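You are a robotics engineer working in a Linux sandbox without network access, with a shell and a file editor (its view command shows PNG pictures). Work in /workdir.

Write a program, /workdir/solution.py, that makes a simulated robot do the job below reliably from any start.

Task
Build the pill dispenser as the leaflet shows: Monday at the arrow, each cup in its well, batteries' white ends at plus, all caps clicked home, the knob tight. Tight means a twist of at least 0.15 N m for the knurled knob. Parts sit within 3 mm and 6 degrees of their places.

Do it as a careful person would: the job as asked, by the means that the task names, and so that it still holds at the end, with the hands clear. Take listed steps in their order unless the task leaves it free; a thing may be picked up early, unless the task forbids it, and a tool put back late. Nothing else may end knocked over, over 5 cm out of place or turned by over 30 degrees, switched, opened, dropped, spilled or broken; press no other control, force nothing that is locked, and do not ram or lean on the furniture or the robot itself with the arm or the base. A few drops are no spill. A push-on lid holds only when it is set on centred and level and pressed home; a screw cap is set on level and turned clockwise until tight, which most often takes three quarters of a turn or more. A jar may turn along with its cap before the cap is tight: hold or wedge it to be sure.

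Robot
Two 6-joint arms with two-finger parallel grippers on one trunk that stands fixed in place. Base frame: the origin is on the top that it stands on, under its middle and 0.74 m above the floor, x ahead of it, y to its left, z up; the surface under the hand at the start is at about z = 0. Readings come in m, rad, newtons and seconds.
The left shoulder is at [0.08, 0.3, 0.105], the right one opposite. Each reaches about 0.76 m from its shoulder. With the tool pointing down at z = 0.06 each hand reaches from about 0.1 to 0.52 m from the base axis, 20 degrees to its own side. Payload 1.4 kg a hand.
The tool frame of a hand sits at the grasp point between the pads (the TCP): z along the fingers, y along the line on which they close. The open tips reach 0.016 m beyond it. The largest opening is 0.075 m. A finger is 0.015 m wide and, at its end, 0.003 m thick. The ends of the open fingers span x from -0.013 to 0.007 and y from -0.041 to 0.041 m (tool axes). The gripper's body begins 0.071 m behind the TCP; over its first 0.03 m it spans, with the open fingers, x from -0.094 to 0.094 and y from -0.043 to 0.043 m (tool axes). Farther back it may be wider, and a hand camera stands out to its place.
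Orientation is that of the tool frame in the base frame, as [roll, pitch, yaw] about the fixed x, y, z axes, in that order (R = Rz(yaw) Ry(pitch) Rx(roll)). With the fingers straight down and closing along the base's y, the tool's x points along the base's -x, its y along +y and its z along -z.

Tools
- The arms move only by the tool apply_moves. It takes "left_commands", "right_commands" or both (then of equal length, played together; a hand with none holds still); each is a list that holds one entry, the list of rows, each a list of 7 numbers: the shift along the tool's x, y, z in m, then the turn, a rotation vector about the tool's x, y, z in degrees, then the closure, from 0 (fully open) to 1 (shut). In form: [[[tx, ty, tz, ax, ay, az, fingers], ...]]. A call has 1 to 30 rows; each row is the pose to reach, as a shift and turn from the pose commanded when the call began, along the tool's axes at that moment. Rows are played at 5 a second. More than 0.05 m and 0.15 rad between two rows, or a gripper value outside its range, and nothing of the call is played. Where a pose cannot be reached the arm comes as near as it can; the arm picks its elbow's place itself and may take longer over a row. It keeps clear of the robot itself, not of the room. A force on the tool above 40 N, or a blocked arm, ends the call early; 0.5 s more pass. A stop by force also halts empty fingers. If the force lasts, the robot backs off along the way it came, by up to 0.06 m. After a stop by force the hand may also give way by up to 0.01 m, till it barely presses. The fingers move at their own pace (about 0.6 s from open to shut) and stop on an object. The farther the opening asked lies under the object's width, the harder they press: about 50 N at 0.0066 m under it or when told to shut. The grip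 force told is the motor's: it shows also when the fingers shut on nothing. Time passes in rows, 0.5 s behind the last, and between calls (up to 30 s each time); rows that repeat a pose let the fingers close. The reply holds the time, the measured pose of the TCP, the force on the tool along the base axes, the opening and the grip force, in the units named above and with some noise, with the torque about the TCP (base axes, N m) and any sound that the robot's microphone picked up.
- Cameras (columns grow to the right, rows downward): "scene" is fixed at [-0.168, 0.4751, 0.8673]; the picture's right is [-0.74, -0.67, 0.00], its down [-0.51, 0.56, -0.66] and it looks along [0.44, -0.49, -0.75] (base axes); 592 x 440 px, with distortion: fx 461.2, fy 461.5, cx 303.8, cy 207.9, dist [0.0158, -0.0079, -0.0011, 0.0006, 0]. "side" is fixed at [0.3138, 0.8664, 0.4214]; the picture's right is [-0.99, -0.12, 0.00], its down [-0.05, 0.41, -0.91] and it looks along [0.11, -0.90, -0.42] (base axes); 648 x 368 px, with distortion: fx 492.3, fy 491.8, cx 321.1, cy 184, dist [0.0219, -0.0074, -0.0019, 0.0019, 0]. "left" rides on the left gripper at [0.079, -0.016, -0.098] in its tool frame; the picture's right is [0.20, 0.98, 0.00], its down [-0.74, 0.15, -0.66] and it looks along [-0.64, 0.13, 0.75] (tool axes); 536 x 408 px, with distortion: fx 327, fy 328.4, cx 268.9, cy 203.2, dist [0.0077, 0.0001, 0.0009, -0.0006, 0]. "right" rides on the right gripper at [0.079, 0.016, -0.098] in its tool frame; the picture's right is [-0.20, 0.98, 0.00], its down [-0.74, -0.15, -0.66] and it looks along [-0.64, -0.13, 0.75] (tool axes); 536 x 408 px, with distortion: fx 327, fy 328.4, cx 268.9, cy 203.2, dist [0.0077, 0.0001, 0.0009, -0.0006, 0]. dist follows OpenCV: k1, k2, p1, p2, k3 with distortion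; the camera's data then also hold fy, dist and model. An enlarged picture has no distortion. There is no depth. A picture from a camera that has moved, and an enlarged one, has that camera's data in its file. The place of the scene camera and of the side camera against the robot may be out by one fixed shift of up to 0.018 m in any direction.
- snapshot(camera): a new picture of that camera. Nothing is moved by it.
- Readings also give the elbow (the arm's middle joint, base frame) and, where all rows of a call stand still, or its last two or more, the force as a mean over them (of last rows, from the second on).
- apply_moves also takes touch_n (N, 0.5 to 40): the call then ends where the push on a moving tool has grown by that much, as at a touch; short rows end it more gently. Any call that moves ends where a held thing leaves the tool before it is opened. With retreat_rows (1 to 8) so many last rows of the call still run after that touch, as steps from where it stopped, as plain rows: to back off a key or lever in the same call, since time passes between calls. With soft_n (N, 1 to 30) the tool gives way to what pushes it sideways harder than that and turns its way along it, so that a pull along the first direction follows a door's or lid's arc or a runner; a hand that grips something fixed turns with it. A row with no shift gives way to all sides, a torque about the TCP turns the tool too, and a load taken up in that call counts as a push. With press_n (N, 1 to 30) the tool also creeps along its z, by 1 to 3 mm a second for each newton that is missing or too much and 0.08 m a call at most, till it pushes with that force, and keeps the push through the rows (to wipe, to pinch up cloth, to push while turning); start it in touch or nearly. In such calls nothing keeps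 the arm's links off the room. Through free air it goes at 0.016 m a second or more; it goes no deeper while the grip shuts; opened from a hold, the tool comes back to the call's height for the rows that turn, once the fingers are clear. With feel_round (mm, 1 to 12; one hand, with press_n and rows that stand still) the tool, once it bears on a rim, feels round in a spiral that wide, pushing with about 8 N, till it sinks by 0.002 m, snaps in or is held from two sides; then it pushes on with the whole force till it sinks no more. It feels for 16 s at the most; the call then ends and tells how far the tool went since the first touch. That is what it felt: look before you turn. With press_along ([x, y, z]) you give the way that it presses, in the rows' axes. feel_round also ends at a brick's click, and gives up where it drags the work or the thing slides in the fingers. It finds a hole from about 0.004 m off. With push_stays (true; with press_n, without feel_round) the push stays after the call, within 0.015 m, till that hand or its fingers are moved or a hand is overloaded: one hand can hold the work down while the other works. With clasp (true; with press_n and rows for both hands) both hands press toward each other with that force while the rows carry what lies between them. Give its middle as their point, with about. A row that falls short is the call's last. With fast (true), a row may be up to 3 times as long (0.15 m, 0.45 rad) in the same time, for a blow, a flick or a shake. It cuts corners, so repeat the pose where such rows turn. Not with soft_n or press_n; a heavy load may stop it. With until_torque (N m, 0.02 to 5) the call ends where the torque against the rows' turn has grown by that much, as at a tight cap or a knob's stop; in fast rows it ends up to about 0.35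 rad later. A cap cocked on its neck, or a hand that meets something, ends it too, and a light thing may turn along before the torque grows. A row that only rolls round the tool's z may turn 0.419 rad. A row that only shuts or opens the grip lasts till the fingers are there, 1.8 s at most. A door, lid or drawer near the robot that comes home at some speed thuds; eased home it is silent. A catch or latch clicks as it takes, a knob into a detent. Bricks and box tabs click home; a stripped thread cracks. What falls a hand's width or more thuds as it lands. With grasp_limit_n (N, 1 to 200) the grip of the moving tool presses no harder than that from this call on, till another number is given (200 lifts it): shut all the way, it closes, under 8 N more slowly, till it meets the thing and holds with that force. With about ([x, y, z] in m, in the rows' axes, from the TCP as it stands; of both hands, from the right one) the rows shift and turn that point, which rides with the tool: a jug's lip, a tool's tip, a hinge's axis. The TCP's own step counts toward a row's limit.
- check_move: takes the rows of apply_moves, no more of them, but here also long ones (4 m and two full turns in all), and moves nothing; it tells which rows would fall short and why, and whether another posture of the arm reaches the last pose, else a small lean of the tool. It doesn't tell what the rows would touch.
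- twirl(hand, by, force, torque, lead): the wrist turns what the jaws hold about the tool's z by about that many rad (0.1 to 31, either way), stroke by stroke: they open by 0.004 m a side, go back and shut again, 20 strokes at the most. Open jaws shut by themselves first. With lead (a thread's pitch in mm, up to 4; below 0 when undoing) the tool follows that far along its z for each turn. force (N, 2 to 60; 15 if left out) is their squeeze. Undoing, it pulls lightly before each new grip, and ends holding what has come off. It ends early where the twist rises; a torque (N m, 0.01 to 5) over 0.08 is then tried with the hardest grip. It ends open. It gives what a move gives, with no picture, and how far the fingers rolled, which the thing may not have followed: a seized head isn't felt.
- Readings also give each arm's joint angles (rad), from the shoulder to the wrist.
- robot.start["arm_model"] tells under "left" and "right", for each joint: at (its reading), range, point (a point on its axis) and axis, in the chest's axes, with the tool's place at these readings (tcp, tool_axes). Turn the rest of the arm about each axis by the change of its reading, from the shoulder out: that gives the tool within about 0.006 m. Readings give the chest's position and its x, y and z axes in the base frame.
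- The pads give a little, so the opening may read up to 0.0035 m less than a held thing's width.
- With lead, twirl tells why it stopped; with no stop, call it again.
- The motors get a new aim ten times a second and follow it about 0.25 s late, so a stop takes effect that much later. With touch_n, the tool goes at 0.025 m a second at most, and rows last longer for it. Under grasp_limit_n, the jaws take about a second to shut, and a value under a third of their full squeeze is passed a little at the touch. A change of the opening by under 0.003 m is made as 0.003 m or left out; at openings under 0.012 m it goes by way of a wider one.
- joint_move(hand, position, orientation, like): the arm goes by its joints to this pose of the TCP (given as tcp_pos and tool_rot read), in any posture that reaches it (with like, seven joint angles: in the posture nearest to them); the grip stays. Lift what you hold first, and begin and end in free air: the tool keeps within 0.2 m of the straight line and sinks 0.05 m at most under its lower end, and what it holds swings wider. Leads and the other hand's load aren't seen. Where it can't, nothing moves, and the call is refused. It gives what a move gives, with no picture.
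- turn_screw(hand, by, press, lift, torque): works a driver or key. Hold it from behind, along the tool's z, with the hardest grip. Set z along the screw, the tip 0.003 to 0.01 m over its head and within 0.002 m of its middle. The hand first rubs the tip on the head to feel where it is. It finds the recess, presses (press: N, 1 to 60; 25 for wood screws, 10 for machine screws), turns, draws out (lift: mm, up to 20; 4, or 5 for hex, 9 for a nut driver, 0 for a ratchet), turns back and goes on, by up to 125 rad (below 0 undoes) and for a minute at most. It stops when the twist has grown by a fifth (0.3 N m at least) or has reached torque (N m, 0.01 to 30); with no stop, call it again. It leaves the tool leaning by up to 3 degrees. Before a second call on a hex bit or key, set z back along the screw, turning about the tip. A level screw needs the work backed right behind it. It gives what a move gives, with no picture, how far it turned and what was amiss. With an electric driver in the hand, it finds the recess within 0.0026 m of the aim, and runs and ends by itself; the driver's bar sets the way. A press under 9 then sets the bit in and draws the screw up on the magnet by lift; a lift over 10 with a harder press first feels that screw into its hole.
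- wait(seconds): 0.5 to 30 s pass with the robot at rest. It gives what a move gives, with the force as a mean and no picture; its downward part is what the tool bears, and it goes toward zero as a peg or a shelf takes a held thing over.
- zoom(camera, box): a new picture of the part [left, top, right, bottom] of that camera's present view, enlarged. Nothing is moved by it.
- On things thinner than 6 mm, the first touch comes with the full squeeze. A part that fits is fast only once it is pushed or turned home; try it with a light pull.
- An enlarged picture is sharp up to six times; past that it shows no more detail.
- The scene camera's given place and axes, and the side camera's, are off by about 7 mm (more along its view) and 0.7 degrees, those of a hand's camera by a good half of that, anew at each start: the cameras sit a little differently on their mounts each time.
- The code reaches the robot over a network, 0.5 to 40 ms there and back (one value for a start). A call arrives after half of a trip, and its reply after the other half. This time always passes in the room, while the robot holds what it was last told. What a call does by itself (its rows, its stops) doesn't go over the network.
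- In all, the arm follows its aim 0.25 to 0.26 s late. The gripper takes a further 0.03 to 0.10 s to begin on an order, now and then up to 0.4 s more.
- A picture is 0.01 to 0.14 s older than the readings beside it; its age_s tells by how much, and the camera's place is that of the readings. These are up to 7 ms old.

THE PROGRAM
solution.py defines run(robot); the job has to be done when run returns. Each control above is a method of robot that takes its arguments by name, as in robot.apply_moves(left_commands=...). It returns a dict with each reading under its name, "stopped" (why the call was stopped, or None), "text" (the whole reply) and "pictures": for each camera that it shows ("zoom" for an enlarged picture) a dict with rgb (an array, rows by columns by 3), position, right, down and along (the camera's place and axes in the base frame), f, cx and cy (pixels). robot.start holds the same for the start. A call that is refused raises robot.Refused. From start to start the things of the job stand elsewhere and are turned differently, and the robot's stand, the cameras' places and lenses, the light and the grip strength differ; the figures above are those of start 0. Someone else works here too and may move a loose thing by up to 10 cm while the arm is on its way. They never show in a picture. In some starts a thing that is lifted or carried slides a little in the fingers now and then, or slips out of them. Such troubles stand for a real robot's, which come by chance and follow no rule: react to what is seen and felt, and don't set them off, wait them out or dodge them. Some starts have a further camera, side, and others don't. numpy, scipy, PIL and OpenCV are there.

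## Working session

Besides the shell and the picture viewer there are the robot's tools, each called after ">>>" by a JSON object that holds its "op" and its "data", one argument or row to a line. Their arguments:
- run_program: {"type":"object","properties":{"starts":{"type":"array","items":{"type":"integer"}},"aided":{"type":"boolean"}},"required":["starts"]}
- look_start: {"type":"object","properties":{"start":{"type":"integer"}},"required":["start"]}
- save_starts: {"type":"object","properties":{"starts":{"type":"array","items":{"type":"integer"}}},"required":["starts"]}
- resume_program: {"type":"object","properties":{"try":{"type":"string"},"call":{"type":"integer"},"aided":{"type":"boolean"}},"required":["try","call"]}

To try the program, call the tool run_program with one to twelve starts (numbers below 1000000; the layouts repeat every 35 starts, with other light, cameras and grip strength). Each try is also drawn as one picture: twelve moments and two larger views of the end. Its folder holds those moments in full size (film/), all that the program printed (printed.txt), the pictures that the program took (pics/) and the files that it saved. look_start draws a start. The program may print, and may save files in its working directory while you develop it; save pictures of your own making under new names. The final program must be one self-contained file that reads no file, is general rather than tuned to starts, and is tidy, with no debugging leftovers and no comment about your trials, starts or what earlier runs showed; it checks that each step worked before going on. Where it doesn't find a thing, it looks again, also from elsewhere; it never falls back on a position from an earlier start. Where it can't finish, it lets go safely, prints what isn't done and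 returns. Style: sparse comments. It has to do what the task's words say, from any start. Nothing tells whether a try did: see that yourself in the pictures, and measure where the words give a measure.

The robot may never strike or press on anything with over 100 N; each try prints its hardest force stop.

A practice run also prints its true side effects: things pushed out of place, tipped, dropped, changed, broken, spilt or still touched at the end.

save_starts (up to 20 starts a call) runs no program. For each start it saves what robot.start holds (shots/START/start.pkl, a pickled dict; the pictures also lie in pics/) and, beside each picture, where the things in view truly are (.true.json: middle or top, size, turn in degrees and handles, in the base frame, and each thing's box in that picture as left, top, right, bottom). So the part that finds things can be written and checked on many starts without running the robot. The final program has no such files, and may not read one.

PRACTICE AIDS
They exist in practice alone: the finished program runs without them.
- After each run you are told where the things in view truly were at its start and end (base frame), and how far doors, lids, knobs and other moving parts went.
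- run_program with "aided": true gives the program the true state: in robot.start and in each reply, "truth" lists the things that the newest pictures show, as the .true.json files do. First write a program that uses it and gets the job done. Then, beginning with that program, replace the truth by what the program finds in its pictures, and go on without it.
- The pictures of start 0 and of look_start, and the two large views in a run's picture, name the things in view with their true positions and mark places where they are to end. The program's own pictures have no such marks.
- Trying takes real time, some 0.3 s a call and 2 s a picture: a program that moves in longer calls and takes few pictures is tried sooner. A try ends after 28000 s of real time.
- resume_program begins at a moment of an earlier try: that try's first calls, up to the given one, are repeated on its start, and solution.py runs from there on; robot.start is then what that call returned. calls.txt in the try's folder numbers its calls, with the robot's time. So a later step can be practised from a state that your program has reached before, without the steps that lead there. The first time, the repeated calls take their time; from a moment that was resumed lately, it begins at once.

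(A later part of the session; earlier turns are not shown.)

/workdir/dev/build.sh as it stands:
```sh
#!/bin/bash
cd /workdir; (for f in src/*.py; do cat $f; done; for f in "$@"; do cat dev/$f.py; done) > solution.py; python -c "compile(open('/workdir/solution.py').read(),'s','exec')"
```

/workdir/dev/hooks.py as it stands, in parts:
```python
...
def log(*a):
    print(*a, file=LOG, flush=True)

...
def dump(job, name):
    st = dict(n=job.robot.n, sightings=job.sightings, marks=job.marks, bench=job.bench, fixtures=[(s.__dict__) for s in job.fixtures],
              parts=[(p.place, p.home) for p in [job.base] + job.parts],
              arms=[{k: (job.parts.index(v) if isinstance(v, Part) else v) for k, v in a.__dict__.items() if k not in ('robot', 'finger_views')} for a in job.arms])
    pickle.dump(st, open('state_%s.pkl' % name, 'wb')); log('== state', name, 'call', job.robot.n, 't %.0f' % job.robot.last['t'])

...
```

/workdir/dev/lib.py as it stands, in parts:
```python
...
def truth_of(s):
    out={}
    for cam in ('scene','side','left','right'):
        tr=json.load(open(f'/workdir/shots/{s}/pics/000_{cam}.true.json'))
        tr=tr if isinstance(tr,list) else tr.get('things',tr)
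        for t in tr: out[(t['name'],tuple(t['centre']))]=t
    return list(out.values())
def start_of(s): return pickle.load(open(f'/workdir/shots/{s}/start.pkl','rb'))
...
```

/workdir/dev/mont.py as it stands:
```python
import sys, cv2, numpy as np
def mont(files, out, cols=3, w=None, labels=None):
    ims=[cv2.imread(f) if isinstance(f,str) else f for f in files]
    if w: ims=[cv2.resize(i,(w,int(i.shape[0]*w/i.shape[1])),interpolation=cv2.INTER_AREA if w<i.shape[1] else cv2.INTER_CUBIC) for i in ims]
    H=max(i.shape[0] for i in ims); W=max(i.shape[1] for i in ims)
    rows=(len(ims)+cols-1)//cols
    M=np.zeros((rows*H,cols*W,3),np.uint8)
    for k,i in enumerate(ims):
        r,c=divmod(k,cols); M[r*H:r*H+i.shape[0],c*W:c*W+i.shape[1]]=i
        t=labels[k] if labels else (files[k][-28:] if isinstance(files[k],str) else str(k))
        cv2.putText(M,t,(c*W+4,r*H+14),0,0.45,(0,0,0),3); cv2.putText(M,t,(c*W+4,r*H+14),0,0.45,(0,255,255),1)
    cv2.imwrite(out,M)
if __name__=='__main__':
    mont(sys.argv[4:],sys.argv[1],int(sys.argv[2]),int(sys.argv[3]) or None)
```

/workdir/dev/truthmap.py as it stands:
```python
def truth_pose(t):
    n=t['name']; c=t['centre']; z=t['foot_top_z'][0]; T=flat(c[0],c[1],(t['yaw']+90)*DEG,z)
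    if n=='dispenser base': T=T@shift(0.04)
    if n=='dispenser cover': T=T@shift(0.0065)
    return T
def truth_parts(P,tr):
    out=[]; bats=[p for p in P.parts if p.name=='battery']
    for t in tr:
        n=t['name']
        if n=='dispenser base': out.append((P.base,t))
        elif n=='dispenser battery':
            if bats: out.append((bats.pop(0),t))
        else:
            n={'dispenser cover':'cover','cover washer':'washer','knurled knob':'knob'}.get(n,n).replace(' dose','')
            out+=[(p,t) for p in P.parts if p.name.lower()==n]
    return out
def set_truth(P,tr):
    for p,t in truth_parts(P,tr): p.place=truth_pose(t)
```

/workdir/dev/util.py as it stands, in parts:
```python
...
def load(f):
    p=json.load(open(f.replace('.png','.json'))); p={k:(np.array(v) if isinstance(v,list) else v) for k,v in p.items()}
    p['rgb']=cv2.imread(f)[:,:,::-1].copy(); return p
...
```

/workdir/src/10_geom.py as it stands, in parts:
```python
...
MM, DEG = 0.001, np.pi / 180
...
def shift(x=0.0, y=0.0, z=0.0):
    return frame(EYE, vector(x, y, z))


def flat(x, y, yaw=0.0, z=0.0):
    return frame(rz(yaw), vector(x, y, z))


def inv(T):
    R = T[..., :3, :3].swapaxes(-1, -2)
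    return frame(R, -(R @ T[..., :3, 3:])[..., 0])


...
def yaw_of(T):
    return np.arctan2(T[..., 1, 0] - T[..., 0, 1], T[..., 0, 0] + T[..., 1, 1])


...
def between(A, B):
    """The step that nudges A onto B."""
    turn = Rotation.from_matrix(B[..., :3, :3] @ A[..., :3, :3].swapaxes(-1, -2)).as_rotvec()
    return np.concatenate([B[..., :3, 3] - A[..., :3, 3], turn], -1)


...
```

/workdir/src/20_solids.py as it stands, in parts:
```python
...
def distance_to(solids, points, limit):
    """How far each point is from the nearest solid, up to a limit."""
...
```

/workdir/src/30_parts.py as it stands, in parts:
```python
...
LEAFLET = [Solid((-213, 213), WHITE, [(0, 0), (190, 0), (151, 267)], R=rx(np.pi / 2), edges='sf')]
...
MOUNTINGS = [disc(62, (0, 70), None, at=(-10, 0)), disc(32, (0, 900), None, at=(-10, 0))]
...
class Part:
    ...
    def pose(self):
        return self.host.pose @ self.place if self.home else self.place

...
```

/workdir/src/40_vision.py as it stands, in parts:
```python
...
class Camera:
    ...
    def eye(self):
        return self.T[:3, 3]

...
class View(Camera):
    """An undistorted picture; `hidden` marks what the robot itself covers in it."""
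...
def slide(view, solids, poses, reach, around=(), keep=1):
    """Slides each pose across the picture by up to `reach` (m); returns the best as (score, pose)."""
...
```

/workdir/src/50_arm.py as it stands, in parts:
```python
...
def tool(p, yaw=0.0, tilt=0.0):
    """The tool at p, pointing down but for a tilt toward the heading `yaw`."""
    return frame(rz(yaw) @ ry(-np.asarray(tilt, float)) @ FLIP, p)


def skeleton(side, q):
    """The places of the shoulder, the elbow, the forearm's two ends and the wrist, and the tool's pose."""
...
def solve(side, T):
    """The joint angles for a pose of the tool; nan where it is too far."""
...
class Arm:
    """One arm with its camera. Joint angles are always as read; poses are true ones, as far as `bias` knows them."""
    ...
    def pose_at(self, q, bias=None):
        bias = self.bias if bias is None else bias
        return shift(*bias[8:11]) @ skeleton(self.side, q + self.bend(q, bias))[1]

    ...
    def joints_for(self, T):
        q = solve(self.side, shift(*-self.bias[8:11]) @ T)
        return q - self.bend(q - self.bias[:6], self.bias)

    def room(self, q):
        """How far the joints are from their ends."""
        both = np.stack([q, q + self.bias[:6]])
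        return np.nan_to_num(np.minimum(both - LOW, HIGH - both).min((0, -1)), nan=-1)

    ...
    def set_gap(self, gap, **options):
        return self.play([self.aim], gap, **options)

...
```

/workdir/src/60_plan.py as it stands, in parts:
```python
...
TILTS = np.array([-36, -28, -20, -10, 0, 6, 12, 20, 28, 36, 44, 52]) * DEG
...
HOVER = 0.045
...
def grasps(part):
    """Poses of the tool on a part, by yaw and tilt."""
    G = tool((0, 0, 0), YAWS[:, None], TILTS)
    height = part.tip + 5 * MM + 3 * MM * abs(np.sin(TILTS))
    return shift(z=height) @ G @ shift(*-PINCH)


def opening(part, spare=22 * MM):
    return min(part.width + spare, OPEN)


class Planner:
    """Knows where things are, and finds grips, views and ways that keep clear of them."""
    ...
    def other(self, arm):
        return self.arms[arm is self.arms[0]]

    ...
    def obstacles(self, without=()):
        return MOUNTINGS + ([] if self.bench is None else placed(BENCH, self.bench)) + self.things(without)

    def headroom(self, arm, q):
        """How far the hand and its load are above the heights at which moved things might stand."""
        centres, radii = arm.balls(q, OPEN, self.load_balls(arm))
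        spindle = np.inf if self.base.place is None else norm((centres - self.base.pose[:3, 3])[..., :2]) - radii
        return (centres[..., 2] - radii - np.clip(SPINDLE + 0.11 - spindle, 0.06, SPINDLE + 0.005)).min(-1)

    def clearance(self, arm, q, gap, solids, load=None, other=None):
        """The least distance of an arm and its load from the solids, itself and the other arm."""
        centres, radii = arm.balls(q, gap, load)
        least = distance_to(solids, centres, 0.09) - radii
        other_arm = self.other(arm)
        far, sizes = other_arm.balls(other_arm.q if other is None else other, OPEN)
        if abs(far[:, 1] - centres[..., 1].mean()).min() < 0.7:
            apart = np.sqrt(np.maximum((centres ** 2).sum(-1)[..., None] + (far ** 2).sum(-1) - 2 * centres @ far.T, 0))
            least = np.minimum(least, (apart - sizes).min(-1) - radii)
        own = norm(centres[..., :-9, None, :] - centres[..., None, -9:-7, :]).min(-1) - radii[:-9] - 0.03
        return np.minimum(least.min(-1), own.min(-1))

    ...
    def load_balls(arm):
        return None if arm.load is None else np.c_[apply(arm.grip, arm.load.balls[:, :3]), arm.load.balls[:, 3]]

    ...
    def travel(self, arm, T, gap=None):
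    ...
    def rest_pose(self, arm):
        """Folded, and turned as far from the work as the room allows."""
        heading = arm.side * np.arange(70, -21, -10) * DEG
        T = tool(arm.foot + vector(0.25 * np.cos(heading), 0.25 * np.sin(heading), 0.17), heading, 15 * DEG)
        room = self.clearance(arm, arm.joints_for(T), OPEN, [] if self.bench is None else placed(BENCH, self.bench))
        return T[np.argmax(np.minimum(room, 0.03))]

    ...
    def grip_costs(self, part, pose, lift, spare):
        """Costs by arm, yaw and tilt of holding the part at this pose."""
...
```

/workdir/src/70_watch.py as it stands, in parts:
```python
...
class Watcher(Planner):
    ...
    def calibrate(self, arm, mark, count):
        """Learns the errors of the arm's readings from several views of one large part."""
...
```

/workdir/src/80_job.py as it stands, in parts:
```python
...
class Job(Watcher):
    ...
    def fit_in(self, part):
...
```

View /workdir/v/a.png

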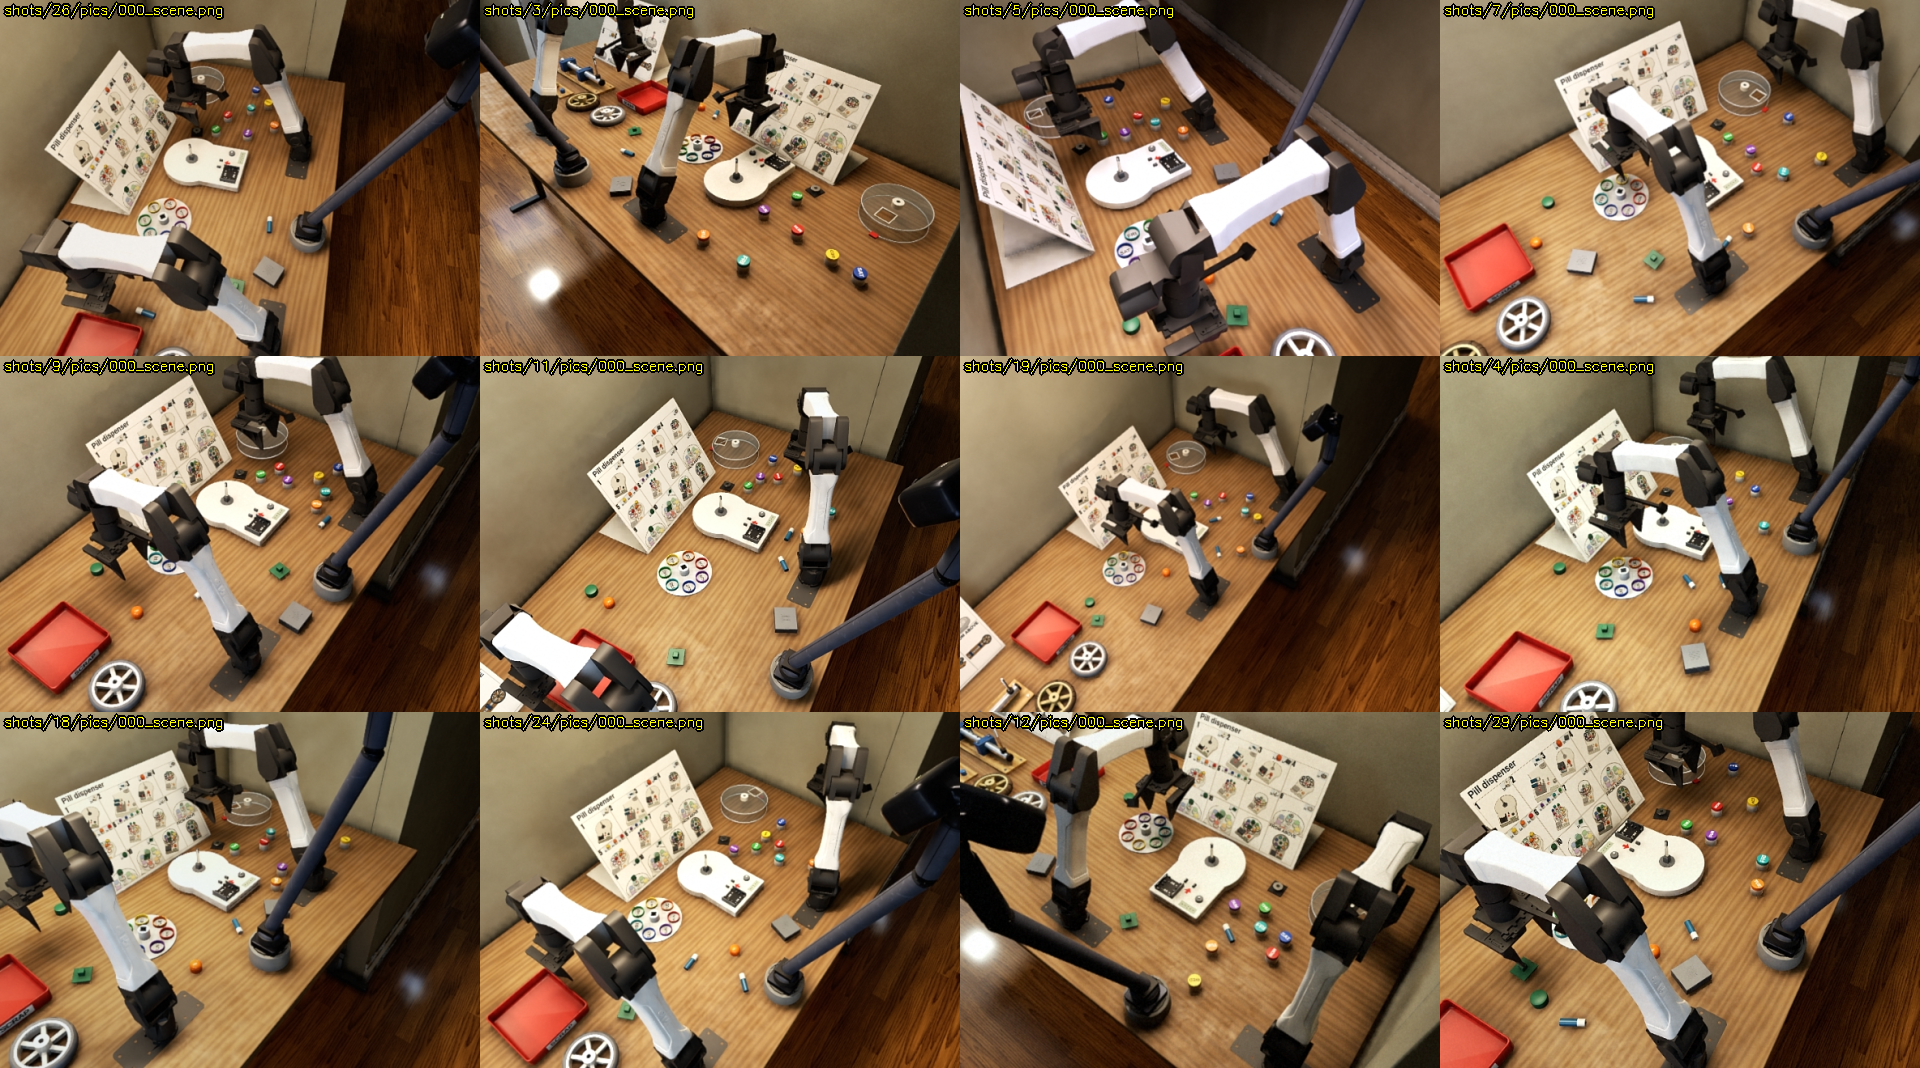

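```bash
cd /workdir; cat > dev/benches.py <<'EOF'
exec(open('/workdir/dev/lib.py').read())
exec(open('/workdir/dev/truthmap.py').read())
class R: pass
out={}
for s in range(35):
    r=R(); r.start=start_of(s); P=Planner(r); tr=truth_of(s); set_truth(P,tr)
    v=View(r.start['pictures']['scene']); b=P.base.pose
    sc,T=slide(v,LEAFLET,[flat(0.53,b[1,3])],0.1)[0]
    # correct the scene camera's error by the base as it sees it
    f=slide(v,P.base.solids,[b],0.06)[0]
    d=(f[1]-b)[:2,3]
    w=[p for p in P.parts if p.name=='washer'][0]
    print(s,'base',b[:2,3],'leaflet',T[:2,3],'%.2f'%sc,'cam err',d,'%.2f'%f[0],'corrected',T[:2,3]-d,'rel',T[1,3]-d[1]-b[1,3], 'missing',[p.name for p in P.parts if p.place is None])
    out[s]=T[1,3]-d[1]
pickle.dump(out,open('dev/benches.pkl','wb'))
EOF
python dev/benches.py
```

```text
0 base [ 0.4  -0.08] leaflet [ 0.4978 -0.046 ] 0.53 cam err [-0.0188  0.0176] 0.74 corrected [ 0.5165 -0.0636] rel 0.016367773120599796 missing ['knob']
1 base [0.3889 0.1138] leaflet [0.5365 0.1351] 0.36 cam err [0.0048 0.0053] 0.35 corrected [0.5317 0.1297] rel 0.015959361210111447 missing ['knob']
2 base [0.402 0.113] leaflet [0.5307 0.1428] 0.49 cam err [0.0067 0.0033] 0.74 corrected [0.524  0.1395] rel 0.02650398988293738 missing ['knob']
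3 base [ 0.302  -0.3683] leaflet [ 0.4984 -0.3722] 0.28 cam err [-0.0107 -0.0126] 0.63 corrected [ 0.5091 -0.3597] rel 0.008639213174648552 missing ['knob']
4 base [0.4  0.12] leaflet [0.5102 0.1441] 0.46 cam err [-0.0139  0.006 ] 0.48 corrected [0.5241 0.1381] rel 0.018087015354900343 missing ['knob']
5 base [ 0.3788 -0.1798] leaflet [ 0.5423 -0.2288] 0.68 cam err [ 0.0279 -0.0041] 0.70 corrected [ 0.5144 -0.2247] rel -0.044905874621735176 missing ['knob']
6 base [ 0.4    -0.0734] leaflet [ 0.5155 -0.0578] 0.41 cam err [ 0.0039 -0.0021] 0.59 corrected [ 0.5116 -0.0558] rel 0.01764203380959317 missing ['knob']
7 base [0.397  0.1197] leaflet [0.53   0.1198] 0.52 cam err [ 0.0068 -0.0147] 0.41 corrected [0.5232 0.1345] rel 0.014752946708810666 missing ['knob']
8 base [0.4  0.12] leaflet [0.5211 0.1497] 0.40 cam err [0.0019 0.0015] 0.31 corrected [0.5192 0.1482] rel 0.02819018104729698 missing ['knob']
9 base [ 0.4  -0.08] leaflet [ 0.5183 -0.0744] 0.44 cam err [-0.0035 -0.0233] 0.69 corrected [ 0.5218 -0.0511] rel 0.02893903011488272 missing ['knob']
10 base [0.401  0.0056] leaflet [0.4966 0.0355] 0.47 cam err [-0.0215 -0.0049] 0.60 corrected [0.5181 0.0404] rel 0.034805749562940594 missing ['knob']
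11 base [ 0.4   -0.386] leaflet [ 0.4945 -0.3792] 0.65 cam err [-0.024  -0.0204] 0.69 corrected [ 0.5185 -0.3588] rel 0.027199843199175733 missing ['knob']
12 base [0.4  0.12] leaflet [0.5301 0.1255] 0.47 cam err [ 0.0091 -0.0255] 0.69 corrected [0.521 0.151] rel 0.031044617076203013 missing ['knob']
13 base [ 0.4  -0.08] leaflet [ 0.5667 -0.0833] 0.54 cam err [ 0.0354 -0.0148] 0.68 corrected [ 0.5313 -0.0685] rel 0.011513705161330379 missing ['knob']
14 base [ 0.4  -0.18] leaflet [ 0.5601 -0.1745] 0.43 cam err [ 0.0279 -0.0137] 0.66 corrected [ 0.5322 -0.1609] rel 0.019122993359619617 missing ['knob']
15 base [ 0.362  -0.3334] leaflet [ 0.4953 -0.3098] 0.55 cam err [0.021  0.0033] 0.69 corrected [ 0.4743 -0.3131] rel 0.020271015913669144 missing ['knob']
16 base [0.4069 0.0322] leaflet [0.5322 0.0297] 0.50 cam err [ 0.0103 -0.0107] 0.68 corrected [0.5219 0.0404] rel 0.008190220184097464 missing ['knob']
17 base [ 0.4  -0.18] leaflet [ 0.5191 -0.1519] 0.41 cam err [-0.0006  0.0125] 0.38 corrected [ 0.5197 -0.1644] rel 0.015628384835988912 missing ['knob']
18 base [ 0.35 -0.13] leaflet [ 0.495  -0.1388] 0.47 cam err [ 0.0181 -0.0247] 0.63 corrected [ 0.4769 -0.114 ] rel 0.01595896559124621 missing ['knob']
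19 base [0.4  0.12] leaflet [0.5595 0.1008] 0.49 cam err [ 0.0272 -0.0379] 0.22 corrected [0.5323 0.1387] rel 0.018658575171510816 missing ['washer']
20 base [ 0.411  -0.0204] leaflet [ 0.5317 -0.0354] 0.46 cam err [ 0.0051 -0.024 ] 0.69 corrected [ 0.5266 -0.0115] rel 0.008930664023693385 missing ['knob']
21 base [ 0.377  -0.1984] leaflet [ 0.5123 -0.1723] 0.42 cam err [-0.011  -0.0105] 0.32 corrected [ 0.5233 -0.1619] rel 0.036511398553098734 missing ['knob']
22 base [ 0.4  -0.08] leaflet [ 0.5821 -0.0532] 0.45 cam err [0.0378 0.0039] 0.49 corrected [ 0.5443 -0.0571] rel 0.02287690160385386 missing ['knob']
23 base [ 0.408  -0.0866] leaflet [ 0.5213 -0.0498] 0.41 cam err [-0.0054  0.0154] 0.78 corrected [ 0.5267 -0.0652] rel 0.021447967910333585 missing ['knob']
24 base [ 0.4  -0.18] leaflet [ 0.5389 -0.1636] 0.70 cam err [ 0.0178 -0.003 ] 0.66 corrected [ 0.5211 -0.1605] rel 0.019458119308637223 missing ['knob']
25 base [0.4  0.12] leaflet [0.4818 0.1715] 0.42 cam err [-0.0358  0.0255] 0.25 corrected [0.5176 0.1461] rel 0.0260598963689766 missing ['washer']
26 base [ 0.4  -0.18] leaflet [ 0.5282 -0.1877] 0.49 cam err [-0.004  -0.0152] 0.69 corrected [ 0.5322 -0.1726] rel 0.007433471123762053 missing ['knob']
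27 base [0.382  0.0217] leaflet [0.5491 0.039 ] 0.51 cam err [ 0.0212 -0.001 ] 0.67 corrected [0.5279 0.04  ] rel 0.018319017833211437 missing ['knob']
28 base [0.398  0.1153] leaflet [0.5331 0.1474] 0.45 cam err [0.0087 0.0082] 0.60 corrected [0.5244 0.1392] rel 0.023919993437487644 missing ['knob']
29 base [ 0.334 -0.081] leaflet [ 0.5025 -0.066 ] 0.34 cam err [-0.0222  0.004 ] 0.60 corrected [ 0.5247 -0.0699] rel 0.011077749848789245 missing ['knob']
30 base [ 0.4  -0.18] leaflet [ 0.5218 -0.1471] 0.22 cam err [-0.0046  0.0048] 0.39 corrected [ 0.5264 -0.1519] rel 0.028122944004472294 missing ['knob']
31 base [0.3997 0.0131] leaflet [0.5403 0.0411] 0.53 cam err [ 0.0168 -0.0003] 0.71 corrected [0.5235 0.0413] rel 0.028186516320260348 missing ['knob']
32 base [0.4  0.02] leaflet [0.522  0.0431] 0.50 cam err [ 0.0054 -0.0066] 0.73 corrected [0.5167 0.0497] rel 0.029679545017819168 missing ['knob']
33 base [ 0.413  -0.2727] leaflet [ 0.5404 -0.2844] 0.31 cam err [ 0.0166 -0.0318] 0.60 corrected [ 0.5237 -0.2527] rel 0.020039649472295418 missing ['knob']
34 base [0.4058 0.0915] leaflet [0.5326 0.0784] 0.59 cam err [ 0.0066 -0.0074] 0.33 corrected [0.526  0.0858] rel -0.005706867924607936 missing ['knob']
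```

```bash
cd /workdir; cat > dev/fake.py <<'EOF'
"""Kinematic stand-in: checks grips, views and routes on all layouts."""
exec(open('/workdir/dev/lib.py').read())
exec(open('/workdir/dev/truthmap.py').read())
BEN=pickle.load(open('/workdir/dev/benches.pkl','rb'))
class R: pass
class FFit:
    def __init__(s,T): s.T,s.score,s.count=T,0.9,100
class FView: pass
def fplay(arm,path,gap=None,**o):
    arm.rows=getattr(arm,'rows',0)+len(path); arm.calls=getattr(arm,'calls',0)+1
    arm.q=np.array(path[-1]); arm.command=arm.reading=skeleton(arm.side,arm.q)[1]; arm.cut_short=False
    if gap is not None: arm.gap=gap if gap>0 else arm.expect
def fview(arm,points=None):
    v=FView(); v.hand=arm.pose; v.picture=None; return v
Arm.play=fplay; Arm.view=fview; Arm.find_fingers=lambda a,p:None; Arm.view_of=lambda a,p:fview(a); Arm.push=lambda a,f:setattr(a,'clicks',a.clicks+1)
class Fake(Job):
    def refit(s,arm,views,part,guess,*a): arm.expect=part.width-MM; return FFit(guess)
    def refit_grip(s,arm,views,*a): return FFit(arm.pose@arm.grip)
    def relocate(s,arm,view,part,reach): return FFit(part.pose)
    def note(s,*a): return True
    def screw(s,*a): pass
    def height_over(s,*a): return 0
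def make(s,cls=None):
    r=R(); r.start=start_of(s); P=(cls or Fake)(r); set_truth(P,truth_of(s))
    for a in P.arms: a.lag=a.lag*0
    P.bench=flat(0.473 if s in(15,18) else 0.523,np.round((BEN[s]+0.01)/0.05)*0.05-0.01)
    for p in P.parts:
        if p.place is None:
            c=[flat(x,P.bench[1,3]+y) for x,y in((0.5,0.42),(0.42,0.42),(0.4,0.35),(0.3,0.3))] if p.name=='knob' else [flat(0.45,P.bench[1,3]-0.17,0,0.012)]
            p.place=max(c,key=lambda T:distance_to(P.obstacles(),T[None,:3,3],0.06)[0])
    return P
if __name__=='__main__':
  import traceback
  for s in map(int,sys.argv[1:]) if len(sys.argv)>1 else range(35):
    P=make(s); out=[]; t0=time.time()
    def attempt(name,f):
        try: f()
        except Trouble as e:
            tb=[x.name for x in traceback.extract_tb(sys.exc_info()[2])][2:]
            out.append('%s: %s %s'%(name,e,'>'.join(tb)))
            pickle.dump((s,[(a.q,a.gap,None if a.load is None else P.parts.index(a.load),a.grip) for a in P.arms],[(p.place,p.home) for p in P.parts],getattr(P,'last_route',None)),open('/tmp/fail_%d_%s.pkl'%(s,name.replace(' ','')),'wb'))
            for a in P.arms:
                a.load=None; fplay(a,[a.joints_for(P.rest_pose(a))])
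    _route=P.route
    def route(arm,goal,gap,*a): P.last_route=(P.arms.index(arm),goal,gap); return _route(arm,goal,gap,*a)
    P.route=route
    for a in P.arms: attempt('cal'+a.hand[0],lambda:P.calibrate(a,P.base,6))
    for p in P.parts:
        attempt(p.name[:7],lambda:P.fit_in(p)); p.place,p.home=p.seat,True
    print(s,'%.0fs'%(time.time()-t0),'rows',sum(a.rows for a in P.arms),'calls',sum(a.calls for a in P.arms),'; '.join(out),flush=True)
EOF
export OMP_NUM_THREADS=1 OPENBLAS_NUM_THREADS=1; (timeout 500 python dev/fake.py 24 12 0 > /tmp/f1.txt 2>&1 &) ; timeout 500 python dev/fake.py 26 1 2; sleep 5; cat /tmp/f1.txt
```

```text
26 36s rows 848 calls 249 battery: no grip reaches the battery fit_in>next_move; alarm l: no clear way fit_in>take>travel>route>route; battery: no clear way fit_in>take>travel>route>route; cup whe: no clear way fit_in>take>travel>route>route; cover: no clear way fit_in>take>travel>route>route; knob: no clear way fit_in>take>travel>route>route; window : no clear way fit_in>take>travel>route>route
1 47s rows 621 calls 191 battery: no clear way fit_in>put_down>travel>route>route; Wednesd: no clear way fit_in>take>travel>route>route; Monday : no clear way fit_in>take>travel>route>route; Sunday : no clear way fit_in>take>travel>route>route; Saturda: no clear way fit_in>take>travel>route>route; Friday : no clear way fit_in>take>travel>route>route; Thursda: no clear way fit_in>take>travel>route>route; cover: no clear way fit_in>take>travel>route>route; washer: no clear way fit_in>take>travel>route>route; knob: no clear way fit_in>take>travel>route>route
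2 42s rows 785 calls 229 battery: no clear way fit_in>take>travel>route>route; battery: no clear way fit_in>take>travel>route>route; Wednesd: no clear way fit_in>take>travel>route>route; Monday : no clear way fit_in>take>travel>route>route; Friday : no clear way fit_in>take>travel>route>route; Thursda: no clear way fit_in>take>travel>route>route; cover: no clear way fit_in>take>travel>route>route; washer: no clear way fit_in>take>travel>route>route; knob: no clear way fit_in>take>travel>route>route
24 29s rows 1009 calls 311 battery: no clear way fit_in>take>travel>route>route; battery: no clear way fit_in>take>travel>route>route; cup whe: no clear way fit_in>take>travel>route>route; cover: no clear way fit_in>take>travel>route>route; knob: no clear way fit_in>take>travel>route>route
12 43s rows 933 calls 268 Wednesd: no clear way fit_in>insert>travel>route>route; Monday : no clear way fit_in>take>travel>route>route; Saturda: no clear way fit_in>take>travel>route>route; Friday : no clear way fit_in>take>travel>route>route; Thursda: no clear way fit_in>take>travel>route>route; cover: no clear way fit_in>insert>travel>route>route; washer: no clear way fit_in>take>travel>route>route; knob: no clear way fit_in>take>travel>route>route
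0 56s rows 1000 calls 292 battery: no clear way fit_in>take>travel>route>route; alarm l: no clear way fit_in>insert>travel>route>route; cup whe: no clear way fit_in>insert>travel>route>route; Wednesd: no clear way fit_in>insert>travel>route>route; Saturda: no clear way fit_in>insert>travel>route>route; Friday : no clear way fit_in>insert>travel>route>route; Thursda: no clear way fit_in>insert>travel>route>route; cover: no clear way fit_in>insert>travel>route>route; knob: no clear way fit_in>insert>travel>route>route
```

```bash
cd /workdir; cat > dev/t.py <<'EOF'
__name__='x'
exec(open('/workdir/dev/fake.py').read())
for f in sys.argv[1:]:
    s,arms,parts,(k,goal,gap)=pickle.load(open(f,'rb')); P=make(s)
    for a,(q,g,l,gr) in zip(P.arms,arms): fplay(a,[q]); a.gap=g; a.load=None if l is None else P.parts[l]; a.grip=gr
    for p,(a,b) in zip(P.parts,parts): p.place,p.home=a,b
    arm=P.arms[k]; ends=np.array([arm.q,goal]); print(f,arm.hand); print(ends,arm.room(ends)); print(arm.pose_at(ends)[:,:3,3])
    clear=partial(P.clearance,arm,gap=gap,solids=P.obstacles(),load=P.load_balls(arm))
    q=np.linspace(*ends,15); print('clear',clear(q)*1000); print('head',P.headroom(arm,q)*1000)
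EOF
python dev/t.py /tmp/fail_12_Monday.pkl /tmp/fail_12_knob.pkl /tmp/fail_0_Friday.pkl /tmp/fail_24_cupwhe.pkl
```

```text
/tmp/fail_12_Monday.pkl left
[[ 0.6337  0.3818  1.3313  1.2177  1.5574 -0.063 ]
 [ 1.183   0.8106  0.8407  1.1726  1.726   0.4428]] [0.3173 0.3624]
[[ 0.3633  0.0776  0.1305]
 [ 0.2542 -0.1575  0.0854]]
clear [17.1027 16.5218 16.0177 15.593  15.2499 14.9904 14.8156 14.7268 14.7242 14.808  14.9778 15.2325 15.5707 15.9908 16.4906]
head [ 8.5369  6.5514  4.7615  2.5231  0.0551 -2.6386  6.6828 22.3061 31.5448 28.0663 24.4489 20.7002 16.8277 12.8389  8.7416]
/tmp/fail_12_knob.pkl left
[[-1.2206 -0.1421  1.7652  1.2541  1.5711  0.0011]
 [-0.5338  0.8501  0.7857  1.1529  1.5673 -0.0096]] [0.2809 0.3821]
[[0.1455 0.5349 0.17  ]
 [0.4967 0.5581 0.0824]]
clear [22.5912 23.3879 23.6557 23.3933 22.6021 21.2859 19.4655 17.7034 16.316  15.338  14.7959 14.7053 15.0691 15.8772 17.1078]
head [93.1492 95.0543 95.6474 94.9253 92.8912 89.555  84.9334 79.0492 71.9319 63.6172 54.1468 43.5682 31.9347 19.3047  5.7419]
/tmp/fail_0_Friday.pkl right
[[-0.6944 -0.2521  2.362   1.4732  1.3366  0.4586]
 [ 0.2911  0.7644  0.9543  1.4542  1.0763  1.5052]] [0.0618 0.0808]
[[ 0.1439 -0.2958  0.0931]
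 [ 0.4523 -0.0605  0.1187]]
clear [10.4368 21.9588 23.0529 23.5936 23.5782 23.0068 21.8823 20.2107 18.2796 16.71   15.5616 14.8666 14.6458 14.9066 15.6412]
head [  0.987    9.0305  16.0956  22.1747  27.265   31.3689  34.4931  36.6494  37.0175   9.9934  -7.5019  -9.0072 -11.3528 -14.5001 -18.4062]
/tmp/fail_24_cupwhe.pkl right
[[-1.2206 -0.1421  1.7652  1.2541  1.5711  0.0011]
 [ 0.7736  0.7484  0.9684  1.0728  1.5967  0.071 ]] [0.2809 0.4622]
[[ 0.1455 -0.5349  0.17  ]
 [ 0.4121  0.0426  0.0814]]
clear [22.5912 23.3305 23.644  23.5305 22.9904 22.026  20.641  18.9266 17.4081 16.1991 15.3263 14.8106 14.6655 14.8957 15.4966]
head [ 93.1492  93.4614  92.7194  90.9204  88.0655  84.1602  79.2145  73.2424  41.091   13.2963   4.3712  -5.4828 -16.1685   8.478    4.7418]
```

```bash
cd /workdir; python - <<'EOF'
p='src/60_plan.py'; s=open(p).read()
s=s.replace("""        least = distance_to(solids, centres, 0.09) - radii
""","""        least = distance_to(solids, centres, 0.09) - radii
        least[..., -9] = 1
""")
open(p,'w').write(s)
EOF
export OMP_NUM_THREADS=1 OPENBLAS_NUM_THREADS=1; (timeout 560 python dev/fake.py $(seq 0 2 34) > /tmp/f1.txt 2>&1 &) ; timeout 560 python dev/fake.py $(seq 1 2 33); sleep 15; cat /tmp/f1.txt
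```

```text
1 12s rows 1286 calls 435 
3 5s rows 1251 calls 429 
5 11s rows 1392 calls 431 
7 8s rows 1311 calls 413 battery: no grip reaches the battery fit_in>next_move
9 11s rows 1389 calls 414 battery: no grip reaches the battery hatch fit_in>next_move; knob: out of reach fit_in>let_go>rise>glide>follow
11 12s rows 1173 calls 407 battery: no grip reaches the battery fit_in>next_move
13 5s rows 1327 calls 435 knob: out of reach fit_in>let_go>rise>glide>follow
15 11s rows 1307 calls 433 
17 11s rows 1491 calls 457 
19 6s rows 1298 calls 413 
21 12s rows 1385 calls 433 
23 8s rows 1336 calls 433 
25 6s rows 1278 calls 435 
27 5s rows 1510 calls 441 
29 9s rows 1489 calls 439 
31 6s rows 1399 calls 417 
33 10s rows 1315 calls 434 
0 14s rows 1493 calls 458 knob: out of reach fit_in>let_go>rise>glide>follow
2 13s rows 1405 calls 459 
4 10s rows 1264 calls 387 battery: no grip reaches the battery fit_in>next_move
6 6s rows 1375 calls 416 
8 6s rows 1338 calls 436 
10 7s rows 1388 calls 435 knob: out of reach fit_in>let_go>rise>glide>follow
12 5s rows 1299 calls 434 
14 6s rows 1353 calls 435 
16 6s rows 1396 calls 421 
18 12s rows 1294 calls 391 battery: no grip reaches the battery fit_in>next_move; knob: out of reach fit_in>let_go>rise>glide>follow
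20 12s rows 1520 calls 462 
22 5s rows 1339 calls 414 knob: out of reach fit_in>let_go>rise>glide>follow
24 7s rows 1495 calls 457 
26 9s rows 1431 calls 411 battery: no grip reaches the battery fit_in>next_move
28 6s rows 1295 calls 435 
30 8s rows 1450 calls 437 
32 9s rows 1464 calls 439 
34 6s rows 1284 calls 417 
```

```bash
cd /workdir; cat > dev/t.py <<'EOF'
__name__='x'
exec(open('/workdir/dev/fake.py').read())
for s,ks in ((4,(0,1)),(7,(0,1)),(11,(0,1)),(18,(0,1)),(26,(0,1)),(9,(3,))):
    P=make(s)
    for k in ks:
        p=P.parts[k]; c=P.grip_costs(p,p.pose,HOVER,22*MM)
        if np.isfinite(c).any(): continue
        print(s,p.name,p.pose[:2,3],'axis yaw',yaw_of(p.pose)/DEG+90,'bench',P.bench[:2,3])
        for arm in P.arms:
            for yaw in (0,9,18,27):
                T=p.pose@grasps(p)[yaw]; q=arm.joints_for(shift(z=np.array([0,.4,1])[:,None]*HOVER)@T); room=arm.room(q).min(0)
                gap=opening(p) if yaw in(9,27) else 0.07
                cl=P.clearance(arm,np.nan_to_num(q),gap,P.obstacles([p]),other=P.other(arm).joints_for(P.rest_pose(P.other(arm)))).min(0)
                if (room>-0.1).any(): print('  ',arm.hand,yaw*10,' '.join('%d:%.2f/%.0f'%(t/DEG+0.01*np.sign(t),r,c*1000) for t,r,c in zip(TILTS,room,cl) if r>-0.1))
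EOF
python dev/t.py; python - <<'EOF'
import pickle
d=pickle.load(open('/workdir/shots/0/start.pkl','rb'))
for j in d['arm_model']['left']['joints'] if 'joints' in d['arm_model']['left'] else [d['arm_model']['left']]: print(j)
EOF
```

```text
4 battery [0.14  0.249] axis yaw -49.0 bench [0.523 0.14 ]
   left 0 -36:0.21/-16 -28:0.21/-17 -20:0.20/-17 -10:0.20/-16 0:0.19/-17 6:0.16/-17 12:0.13/-16 20:-0.01/-16
   left 90 -36:0.13/-25 -28:0.18/-18 -20:0.23/-28 -10:0.28/-45 0:0.32/-57 6:0.34/-56 12:0.29/-52 20:0.24/-44 28:0.20/-45 36:0.17/-43 44:-0.06/-40
   left 180 -36:0.19/-14 -28:0.22/-5 -20:0.24/3 -10:0.26/-4 0:0.26/-10 6:0.25/-13 12:0.23/-15 20:0.18/-17 28:0.11/-17 36:-0.02/-16
   left 270 -36:-0.06/-67 -10:-0.08/-72
   right 90 -36:-0.09/-25 -28:-0.08/-18 -20:-0.09/-28
   right 180 28:0.04/-17 36:0.51/-16 44:0.44/-17 52:0.33/-17
   right 270 36:0.34/-19 44:0.34/-32 52:0.22/-42
7 battery [0.115 0.208] axis yaw 106.0 bench [0.523 0.14 ]
   left 0 -36:0.21/-16 -28:0.23/-16 -20:0.26/-7 -10:0.28/1 0:0.29/1 6:0.29/-1 12:0.27/-2 20:0.23/-4 28:0.16/-4 36:0.04/-4
   left 90 -36:-0.08/-64 -20:-0.02/-72
   left 180 -36:0.24/-4 -28:0.24/-4 -20:0.24/-4 -10:0.24/-4 0:0.23/-4 6:0.21/-4 12:0.17/-3 20:0.04/-4
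   left 270 -36:0.12/-19 -28:0.18/-20 -20:0.23/-16 -10:0.30/-36 0:0.35/-51 6:0.36/-56 12:0.31/-56 20:0.25/-52 28:0.20/-46 36:0.16/-44 44:0.13/-44
   right 0 28:0.17/-4 36:0.29/-11 44:0.23/-24 52:0.08/-37
   right 90 20:0.43/-19 28:0.71/-6 36:0.71/-2 44:0.65/-1 52:0.59/-2
   right 180 -36:0.35/-55 -28:0.32/-44 -20:0.25/-31 -10:0.11/-14
11 battery [ 0.147 -0.305] axis yaw 135.0 bench [ 0.523 -0.36 ]
   left 270 44:0.23/-40 52:0.39/-42
   right 0 -36:0.16/-0 -28:0.20/-9 -20:0.23/-17 -10:0.26/-19 0:0.28/-13 6:0.28/-8 12:0.27/-14 20:0.24/-21 28:0.16/-28 36:0.03/-33
   right 90 -36:0.11/-40 -28:0.07/-40 -20:0.06/-42 -10:0.07/-41 0:0.06/-39
   right 180 -36:0.14/-43 -28:0.11/-42 -20:0.09/-40 -10:0.09/-41 0:0.08/-43 6:0.02/-42
   right 270 -36:0.15/-27 -28:0.19/-21 -20:0.23/-21 -10:0.26/-26 0:0.29/-22 6:0.29/-18 12:0.28/-14 20:0.25/-21 28:0.18/-29 36:0.04/-36
18 battery [ 0.027 -0.07 ] axis yaw 173.0 bench [ 0.473 -0.11 ]
   left 90 -36:0.29/-38 -28:0.33/-39 -20:0.36/-35 -10:0.38/-50 0:0.38/-63 6:0.37/-50 12:0.36/-35 20:0.33/-26 28:0.28/-23 36:0.22/-19 44:0.12/-25 52:-0.01/-28
   left 180 -10:0.03/-30 0:0.29/-30 6:0.44/-25 12:0.59/-31 20:0.79/-35 28:0.90/-38 36:0.74/-43 44:0.58/-36 52:0.43/-40
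   left 270 -36:0.22/-11 -28:0.28/-6 -20:0.32/-4 -10:0.36/-11 0:0.38/-19 6:0.38/-20 12:0.37/-25 20:0.36/-46 28:0.32/-61 36:0.28/-50 44:0.20/-38 52:0.08/-40
   right 0 -36:-0.08/-50 -28:0.04/-44 -20:0.16/-48 -10:0.31/-46 0:0.47/-41 6:0.55/-38 12:0.64/-43 20:0.54/-42 28:0.41/-29 36:0.29/-15 44:0.17/-8 52:0.05/-21
   right 90 -36:0.22/-38 -28:0.29/-39 -20:0.35/-35 -10:0.42/-35 0:0.47/-34 6:0.48/-32 12:0.50/-30 20:0.50/-26 28:0.48/-23 36:0.34/-19 44:0.21/-25 52:0.09/-28
   right 270 -36:0.38/-11 -28:0.49/-6 -20:0.50/-4 -10:0.49/-11 0:0.41/-19 6:0.33/-20 12:0.25/-21 20:0.13/-23 28:0.00/-33
26 battery [0.366 0.303] axis yaw 175.0 bench [ 0.523 -0.16 ]
   left 0 -36:0.26/-37 -28:0.32/-33 -20:0.37/-20 -10:0.42/-13 0:0.45/-7 6:0.46/-3 12:0.46/0 20:0.45/6 28:0.42/12 36:0.33/18 44:0.21/23 52:0.07/15
   left 180 -36:0.39/22 -28:0.44/22 -20:0.46/23 -10:0.46/22 0:0.46/18 6:0.44/14 12:0.41/10 20:0.32/5 28:0.22/-6 36:0.11/-25 44:-0.02/-44
   left 270 -20:0.00/-5 -10:0.21/-2 0:0.41/-2 6:0.53/-2 12:0.65/-3 20:0.80/-3 28:0.65/-4 36:0.50/-5 44:0.35/-5 52:0.20/-10
9 battery hatch [0.025 0.141] axis yaw 269.0 bench [ 0.523 -0.06 ]
   left 0 -36:0.23/16 -28:0.28/17 -20:0.32/16 -10:0.36/16 0:0.38/16 6:0.39/16 12:0.38/16 20:0.36/16 28:0.31/16 36:0.21/16 44:0.01/16
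   left 90 -36:0.04/-59 -28:0.13/-52 -20:0.21/-51 -10:0.32/-28 0:0.42/-13 6:0.48/-14 12:0.45/-23 20:0.36/-33 28:0.26/-40 36:0.17/-45 44:0.09/-47 52:0.02/-48
   left 180 -36:0.33/7 -28:0.35/15 -20:0.36/16 -10:0.37/16 0:0.36/16 6:0.33/16 12:0.30/16 20:0.16/16 28:-0.01/16
   right 0 -36:-0.08/-27 -28:0.01/-40 -20:0.07/-51 -10:0.14/-54 0:0.18/-45 6:0.20/-38 12:0.21/-27 20:0.21/-10 28:0.20/7 36:0.18/16 44:0.13/16 52:0.06/17
   right 180 -36:0.19/7 -28:0.22/15 -20:0.23/16 -10:0.23/16 0:0.21/6 6:0.19/-6 12:0.16/-18 20:0.11/-33 28:0.04/-46 36:-0.04/-60
   right 270 0:-0.02/-25 6:0.23/-23 12:0.43/-25 20:0.67/-29 28:0.90/-33 36:0.91/-51 44:0.88/-65 52:0.72/-65
{'at': [0.00785, 0.44192, 0.0, 1.31249, 1.40639, 1.56539, 0.00977], 'range': [[-2.58309, 3.01942], [-1.53589, 2.05949], [0.0, 0.0], [0.03491, 3.05433], [-1.53589, 1.53589], [0.03491, 3.10669], [-2.05949, 2.05949]], 'point': [[0.06, 0.3, -0.0409], [0.08, 0.2998, 0.0], [0.08, 0.2998, 0.0], [0.1929, 0.2989, 0.2387], [0.4447, 0.297, 0.2529], [0.4828, 0.2967, 0.1782], [0.4426, 0.2968, 0.1437]], 'axis': [[0.0, 0.0, -1.0], [0.0078, 1.0, 0.0], [0.0, 0.0, 0.0], [0.0078, 1.0, 0.0], [0.0078, 1.0, 0.0], [0.9998, -0.0078, -0.0192], [0.0193, 0.0053, 0.9998]], 'slides': [False, False, False, False, False, False, False], 'tcp': [0.3961, 0.296, 0.0135], 'tool_axes': [[-0.9998, -0.0021, 0.0193], [-0.0022, 1.0, -0.0052], [-0.0193, -0.0053, -0.9998]]}
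```

```bash
cd /workdir; cat > dev/x7.py <<'EOF'

def run(robot):
    job = Job(robot); arm = job.arms[0]; rng = np.random.default_rng(1); out = []
    arm.bias[:] = 0
    job.travel(arm, tool((0.25, 0.2, 0.15), -0.5, 0))
    for gap in (0.03,):
        arm.set_gap(gap); n = 0
        while n < 250:
            near = rng.random() < 0.6
            c = np.array([0.06, 0.3]) if near else np.array([-0.01, 0.0]); a = rng.uniform(-2, 2) if near else rng.uniform(-1.2, 2)
            d = np.array([np.cos(a), np.sin(a)]); yaw = rng.uniform(-np.pi, np.pi); tilt = rng.uniform(-36, 44) * DEG
            T = tool(np.c_[c + np.linspace(0.19, 0.05, 28)[:, None] * d, np.full(28, 0.02)], yaw, tilt)
            q = solve(1, T); ok = arm.room(q) > 0.02
            m = np.argmin(np.r_[ok, False])
            if m < 8: continue
            cl = job.clearance(arm, q[:m], gap, MOUNTINGS)
            if cl[0] < 0.0 or cl.min() > -0.02: continue
            poses = np.r_[skeleton(1, np.linspace(arm.aim, q[0], 3)[1:2])[1], T[:m]]
            steps = between(np.eye(4), inv(arm.command) @ poses) * np.repeat([1, 1 / DEG], 3)
            try: r = robot.check_move(left_commands=[np.c_[steps, np.full(len(steps), arm.closure)].tolist()])
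            except robot.Refused as e: print('refused', e); n += 1; continue
            out.append((q[:m], gap, r['text'], cl)); n += 1
            if n < 8: log(r['text'], (cl * 1000).round())
    pickle.dump(out, open('checks.pkl', 'wb'))
EOF
dev/build.sh hooks x7
```

```text
(no output)
```

>>> {"op": "run_program", "data": {
  "starts": [12],
  "aided": true
}}

```text
start 12: the program ran to its end; ended at 5 s after 252 calls; force stops 0; side effects: none; picture: runs/016_start12/film.png
truly, at the start (base frame, m): dispenser base middle [0.36, 0.12, 0.05], turned -90.0 degrees; monday dose cup middle [0.257, -0.16, 0.016], turned 179.0 degrees; tuesday dose cup middle [0.189, -0.035, 0.016], turned 132.0 degrees; wednesday dose cup middle [0.095, -0.056, 0.016], turned 127.0 degrees; thursday dose cup middle [0.356, -0.078, 0.016], turned -105.0 degrees; friday dose cup middle [0.302, -0.1, 0.016], turned -92.0 degrees; saturday dose cup middle [0.313, -0.162, 0.016], turned -101.0 degrees; sunday dose cup middle [0.319, -0.011, 0.016], turned -120.0 degrees; cup wheel middle [0.393, 0.354, 0.015], turned -173.0 degrees; dispenser cover middle [0.467, -0.248, 0.029], turned -21.0 degrees; cover washer middle [0.444, -0.064, 0.013], turned -88.0 degrees; dispenser battery middle [0.253, -0.04, 0.007], turned 56.0 degrees; dispenser battery middle [0.298, 0.535, 0.007], turned 42.0 degrees; battery hatch middle [0.125, 0.503, 0.011], turned 22.0 degrees; alarm lens middle [0.156, 0.392, 0.012], turned 89.0 degrees; window lid middle [0.134, 0.184, 0.012], turned 52.0 degrees
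truly, at the end (base frame, m): dispenser base middle [0.36, 0.12, 0.05], turned -90.0 degrees; monday dose cup middle [0.257, -0.16, 0.016], turned 179.0 degrees; tuesday dose cup middle [0.189, -0.035, 0.016], turned 132.0 degrees; wednesday dose cup middle [0.095, -0.056, 0.016], turned 127.0 degrees; thursday dose cup middle [0.356, -0.078, 0.016], turned -105.0 degrees; friday dose cup middle [0.302, -0.1, 0.016], turned -92.0 degrees; saturday dose cup middle [0.313, -0.162, 0.016], turned -101.0 degrees; sunday dose cup middle [0.319, -0.011, 0.016], turned -120.0 degrees; cup wheel middle [0.393, 0.354, 0.015], turned -173.0 degrees; dispenser cover middle [0.467, -0.248, 0.029], turned -21.0 degrees; cover washer middle [0.444, -0.064, 0.013], turned -88.0 degrees; dispenser battery middle [0.253, -0.04, 0.007], turned 56.0 degrees; dispenser battery middle [0.298, 0.535, 0.007], turned 42.0 degrees; battery hatch middle [0.125, 0.503, 0.011], turned 22.0 degrees; alarm lens middle [0.156, 0.392, 0.012], turned 89.0 degrees; window lid middle [0.134, 0.184, 0.012], turned 52.0 degrees
```

```bash
cd /workdir; cat runs/016_start12/log.txt | cut -c1-700 | head -40
```

```text
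left hand would fall short: row 20, 21, 22, 23, 24, 25, 26, 27, 28, 29 (row 20: the arm would meet the robot's body; short by 0.007 m and 0.0 rad; no clear posture reaches the last pose from here) [ 34.  34.  34.  34.  34.  34.  34.  34.  34.  34.  34.  34.  34.  29.  24.  19.  14.   9.   4.  -1.  -6. -11. -15. -20. -24. -28. -33. -36.]
left hand would fall short: row 2, 3, 4, 5, 6, 7, 8, 9, 24, 25, 26, 27, 28, 29 (row 2: the arm would meet the robot's body; short by 0.027 m and 0.105 rad; no clear posture reaches the last pose from here) [  7.  11.  16.  20.  23.  27.  29.  31.  33.  34.  34.  34.  32.  27.  23.  18.  14.  10.   5.   1.  -3.  -6. -10. -13. -18. -22. -26. -31.]
left hand would fall short: row 10, 11, 12, 13, 14, 15, 16, 17, 18, 19, 20, 21, 22, 23, 24, 25, 26, 27, 28, 29 (row 10: the arm would meet the robot's body; short by 0.003 m and 0.0 rad; no clear posture reaches the last pose from here) [ 34.  34.  34.  34.  34.  31.  26.  22.  18.  13.   8.   4.   3.   2.   1.   1.   1.   1.  -3.  -8. -12. -17. -21. -25. -29. -32. -36. -38.]
left hand would fall short: row 19, 20, 21, 22, 23, 24, 25, 26, 27, 28, 29 (row 19: the arm would meet the robot's body; short by 0.005 m and 0.0 rad; no clear posture reaches the last pose from here) [ 34.  34.  34.  34.  34.  34.  34.  31.  28.  26.  23.  21.  18.  16.  14.  11.   5.   0.  -5. -10. -14. -19. -23. -26. -28. -28. -28. -28.]
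left hand would fall short: row 2, 3, 4, 5, 6, 7, 8, 9, 10, 11, 12, 13, 14, 15, 16, 17, 18, 19, 20, 21, 22, 23, 24, 25, 26, 27, 28, 29 (row 2: the arm would meet the robot's body; short by 0.074 m and 2.374 rad; no clear posture reaches the last pose from here) [ 12.  12.  12.  13.  13.  17.  20.  24.  28.  30.  28.  26.  24.  21.  17.  14.  11.   7.   2.  -3.  -8. -13. -18. -18. -21. -26. -31. -35.]
left hand would fall short: row 21, 22, 23, 24, 25, 26, 27, 28, 29 (row 21: the arm would meet the robot's body; short by 0.003 m and 0.0 rad; no clear posture reaches the last pose from here) [ 34.  34.  34.  34.  34.  34.  34.  34.  34.  33.  28.  23.  19.  14.  10.   6.   2.  -1.  -5. -11. -16. -20. -20. -23. -29. -34. -36. -38.]
left hand would fall short: row 2, 3, 4, 5, 6, 7, 8, 9, 10, 11, 12, 13, 14, 15, 16, 17, 18, 19, 20, 21, 22, 23, 24, 25, 26, 27, 28, 29 (row 2: the arm would meet the robot's body; short by 0.112 m and 0.506 rad; no clear posture reaches the last pose from here) [  4.   6.   7.   9.  11.  14.  16.  19.  15.  12.   9.   6.   2.  -2.  -6. -11. -15. -20. -21. -21. -24. -29. -33. -33. -35. -39. -43. -47.]
```

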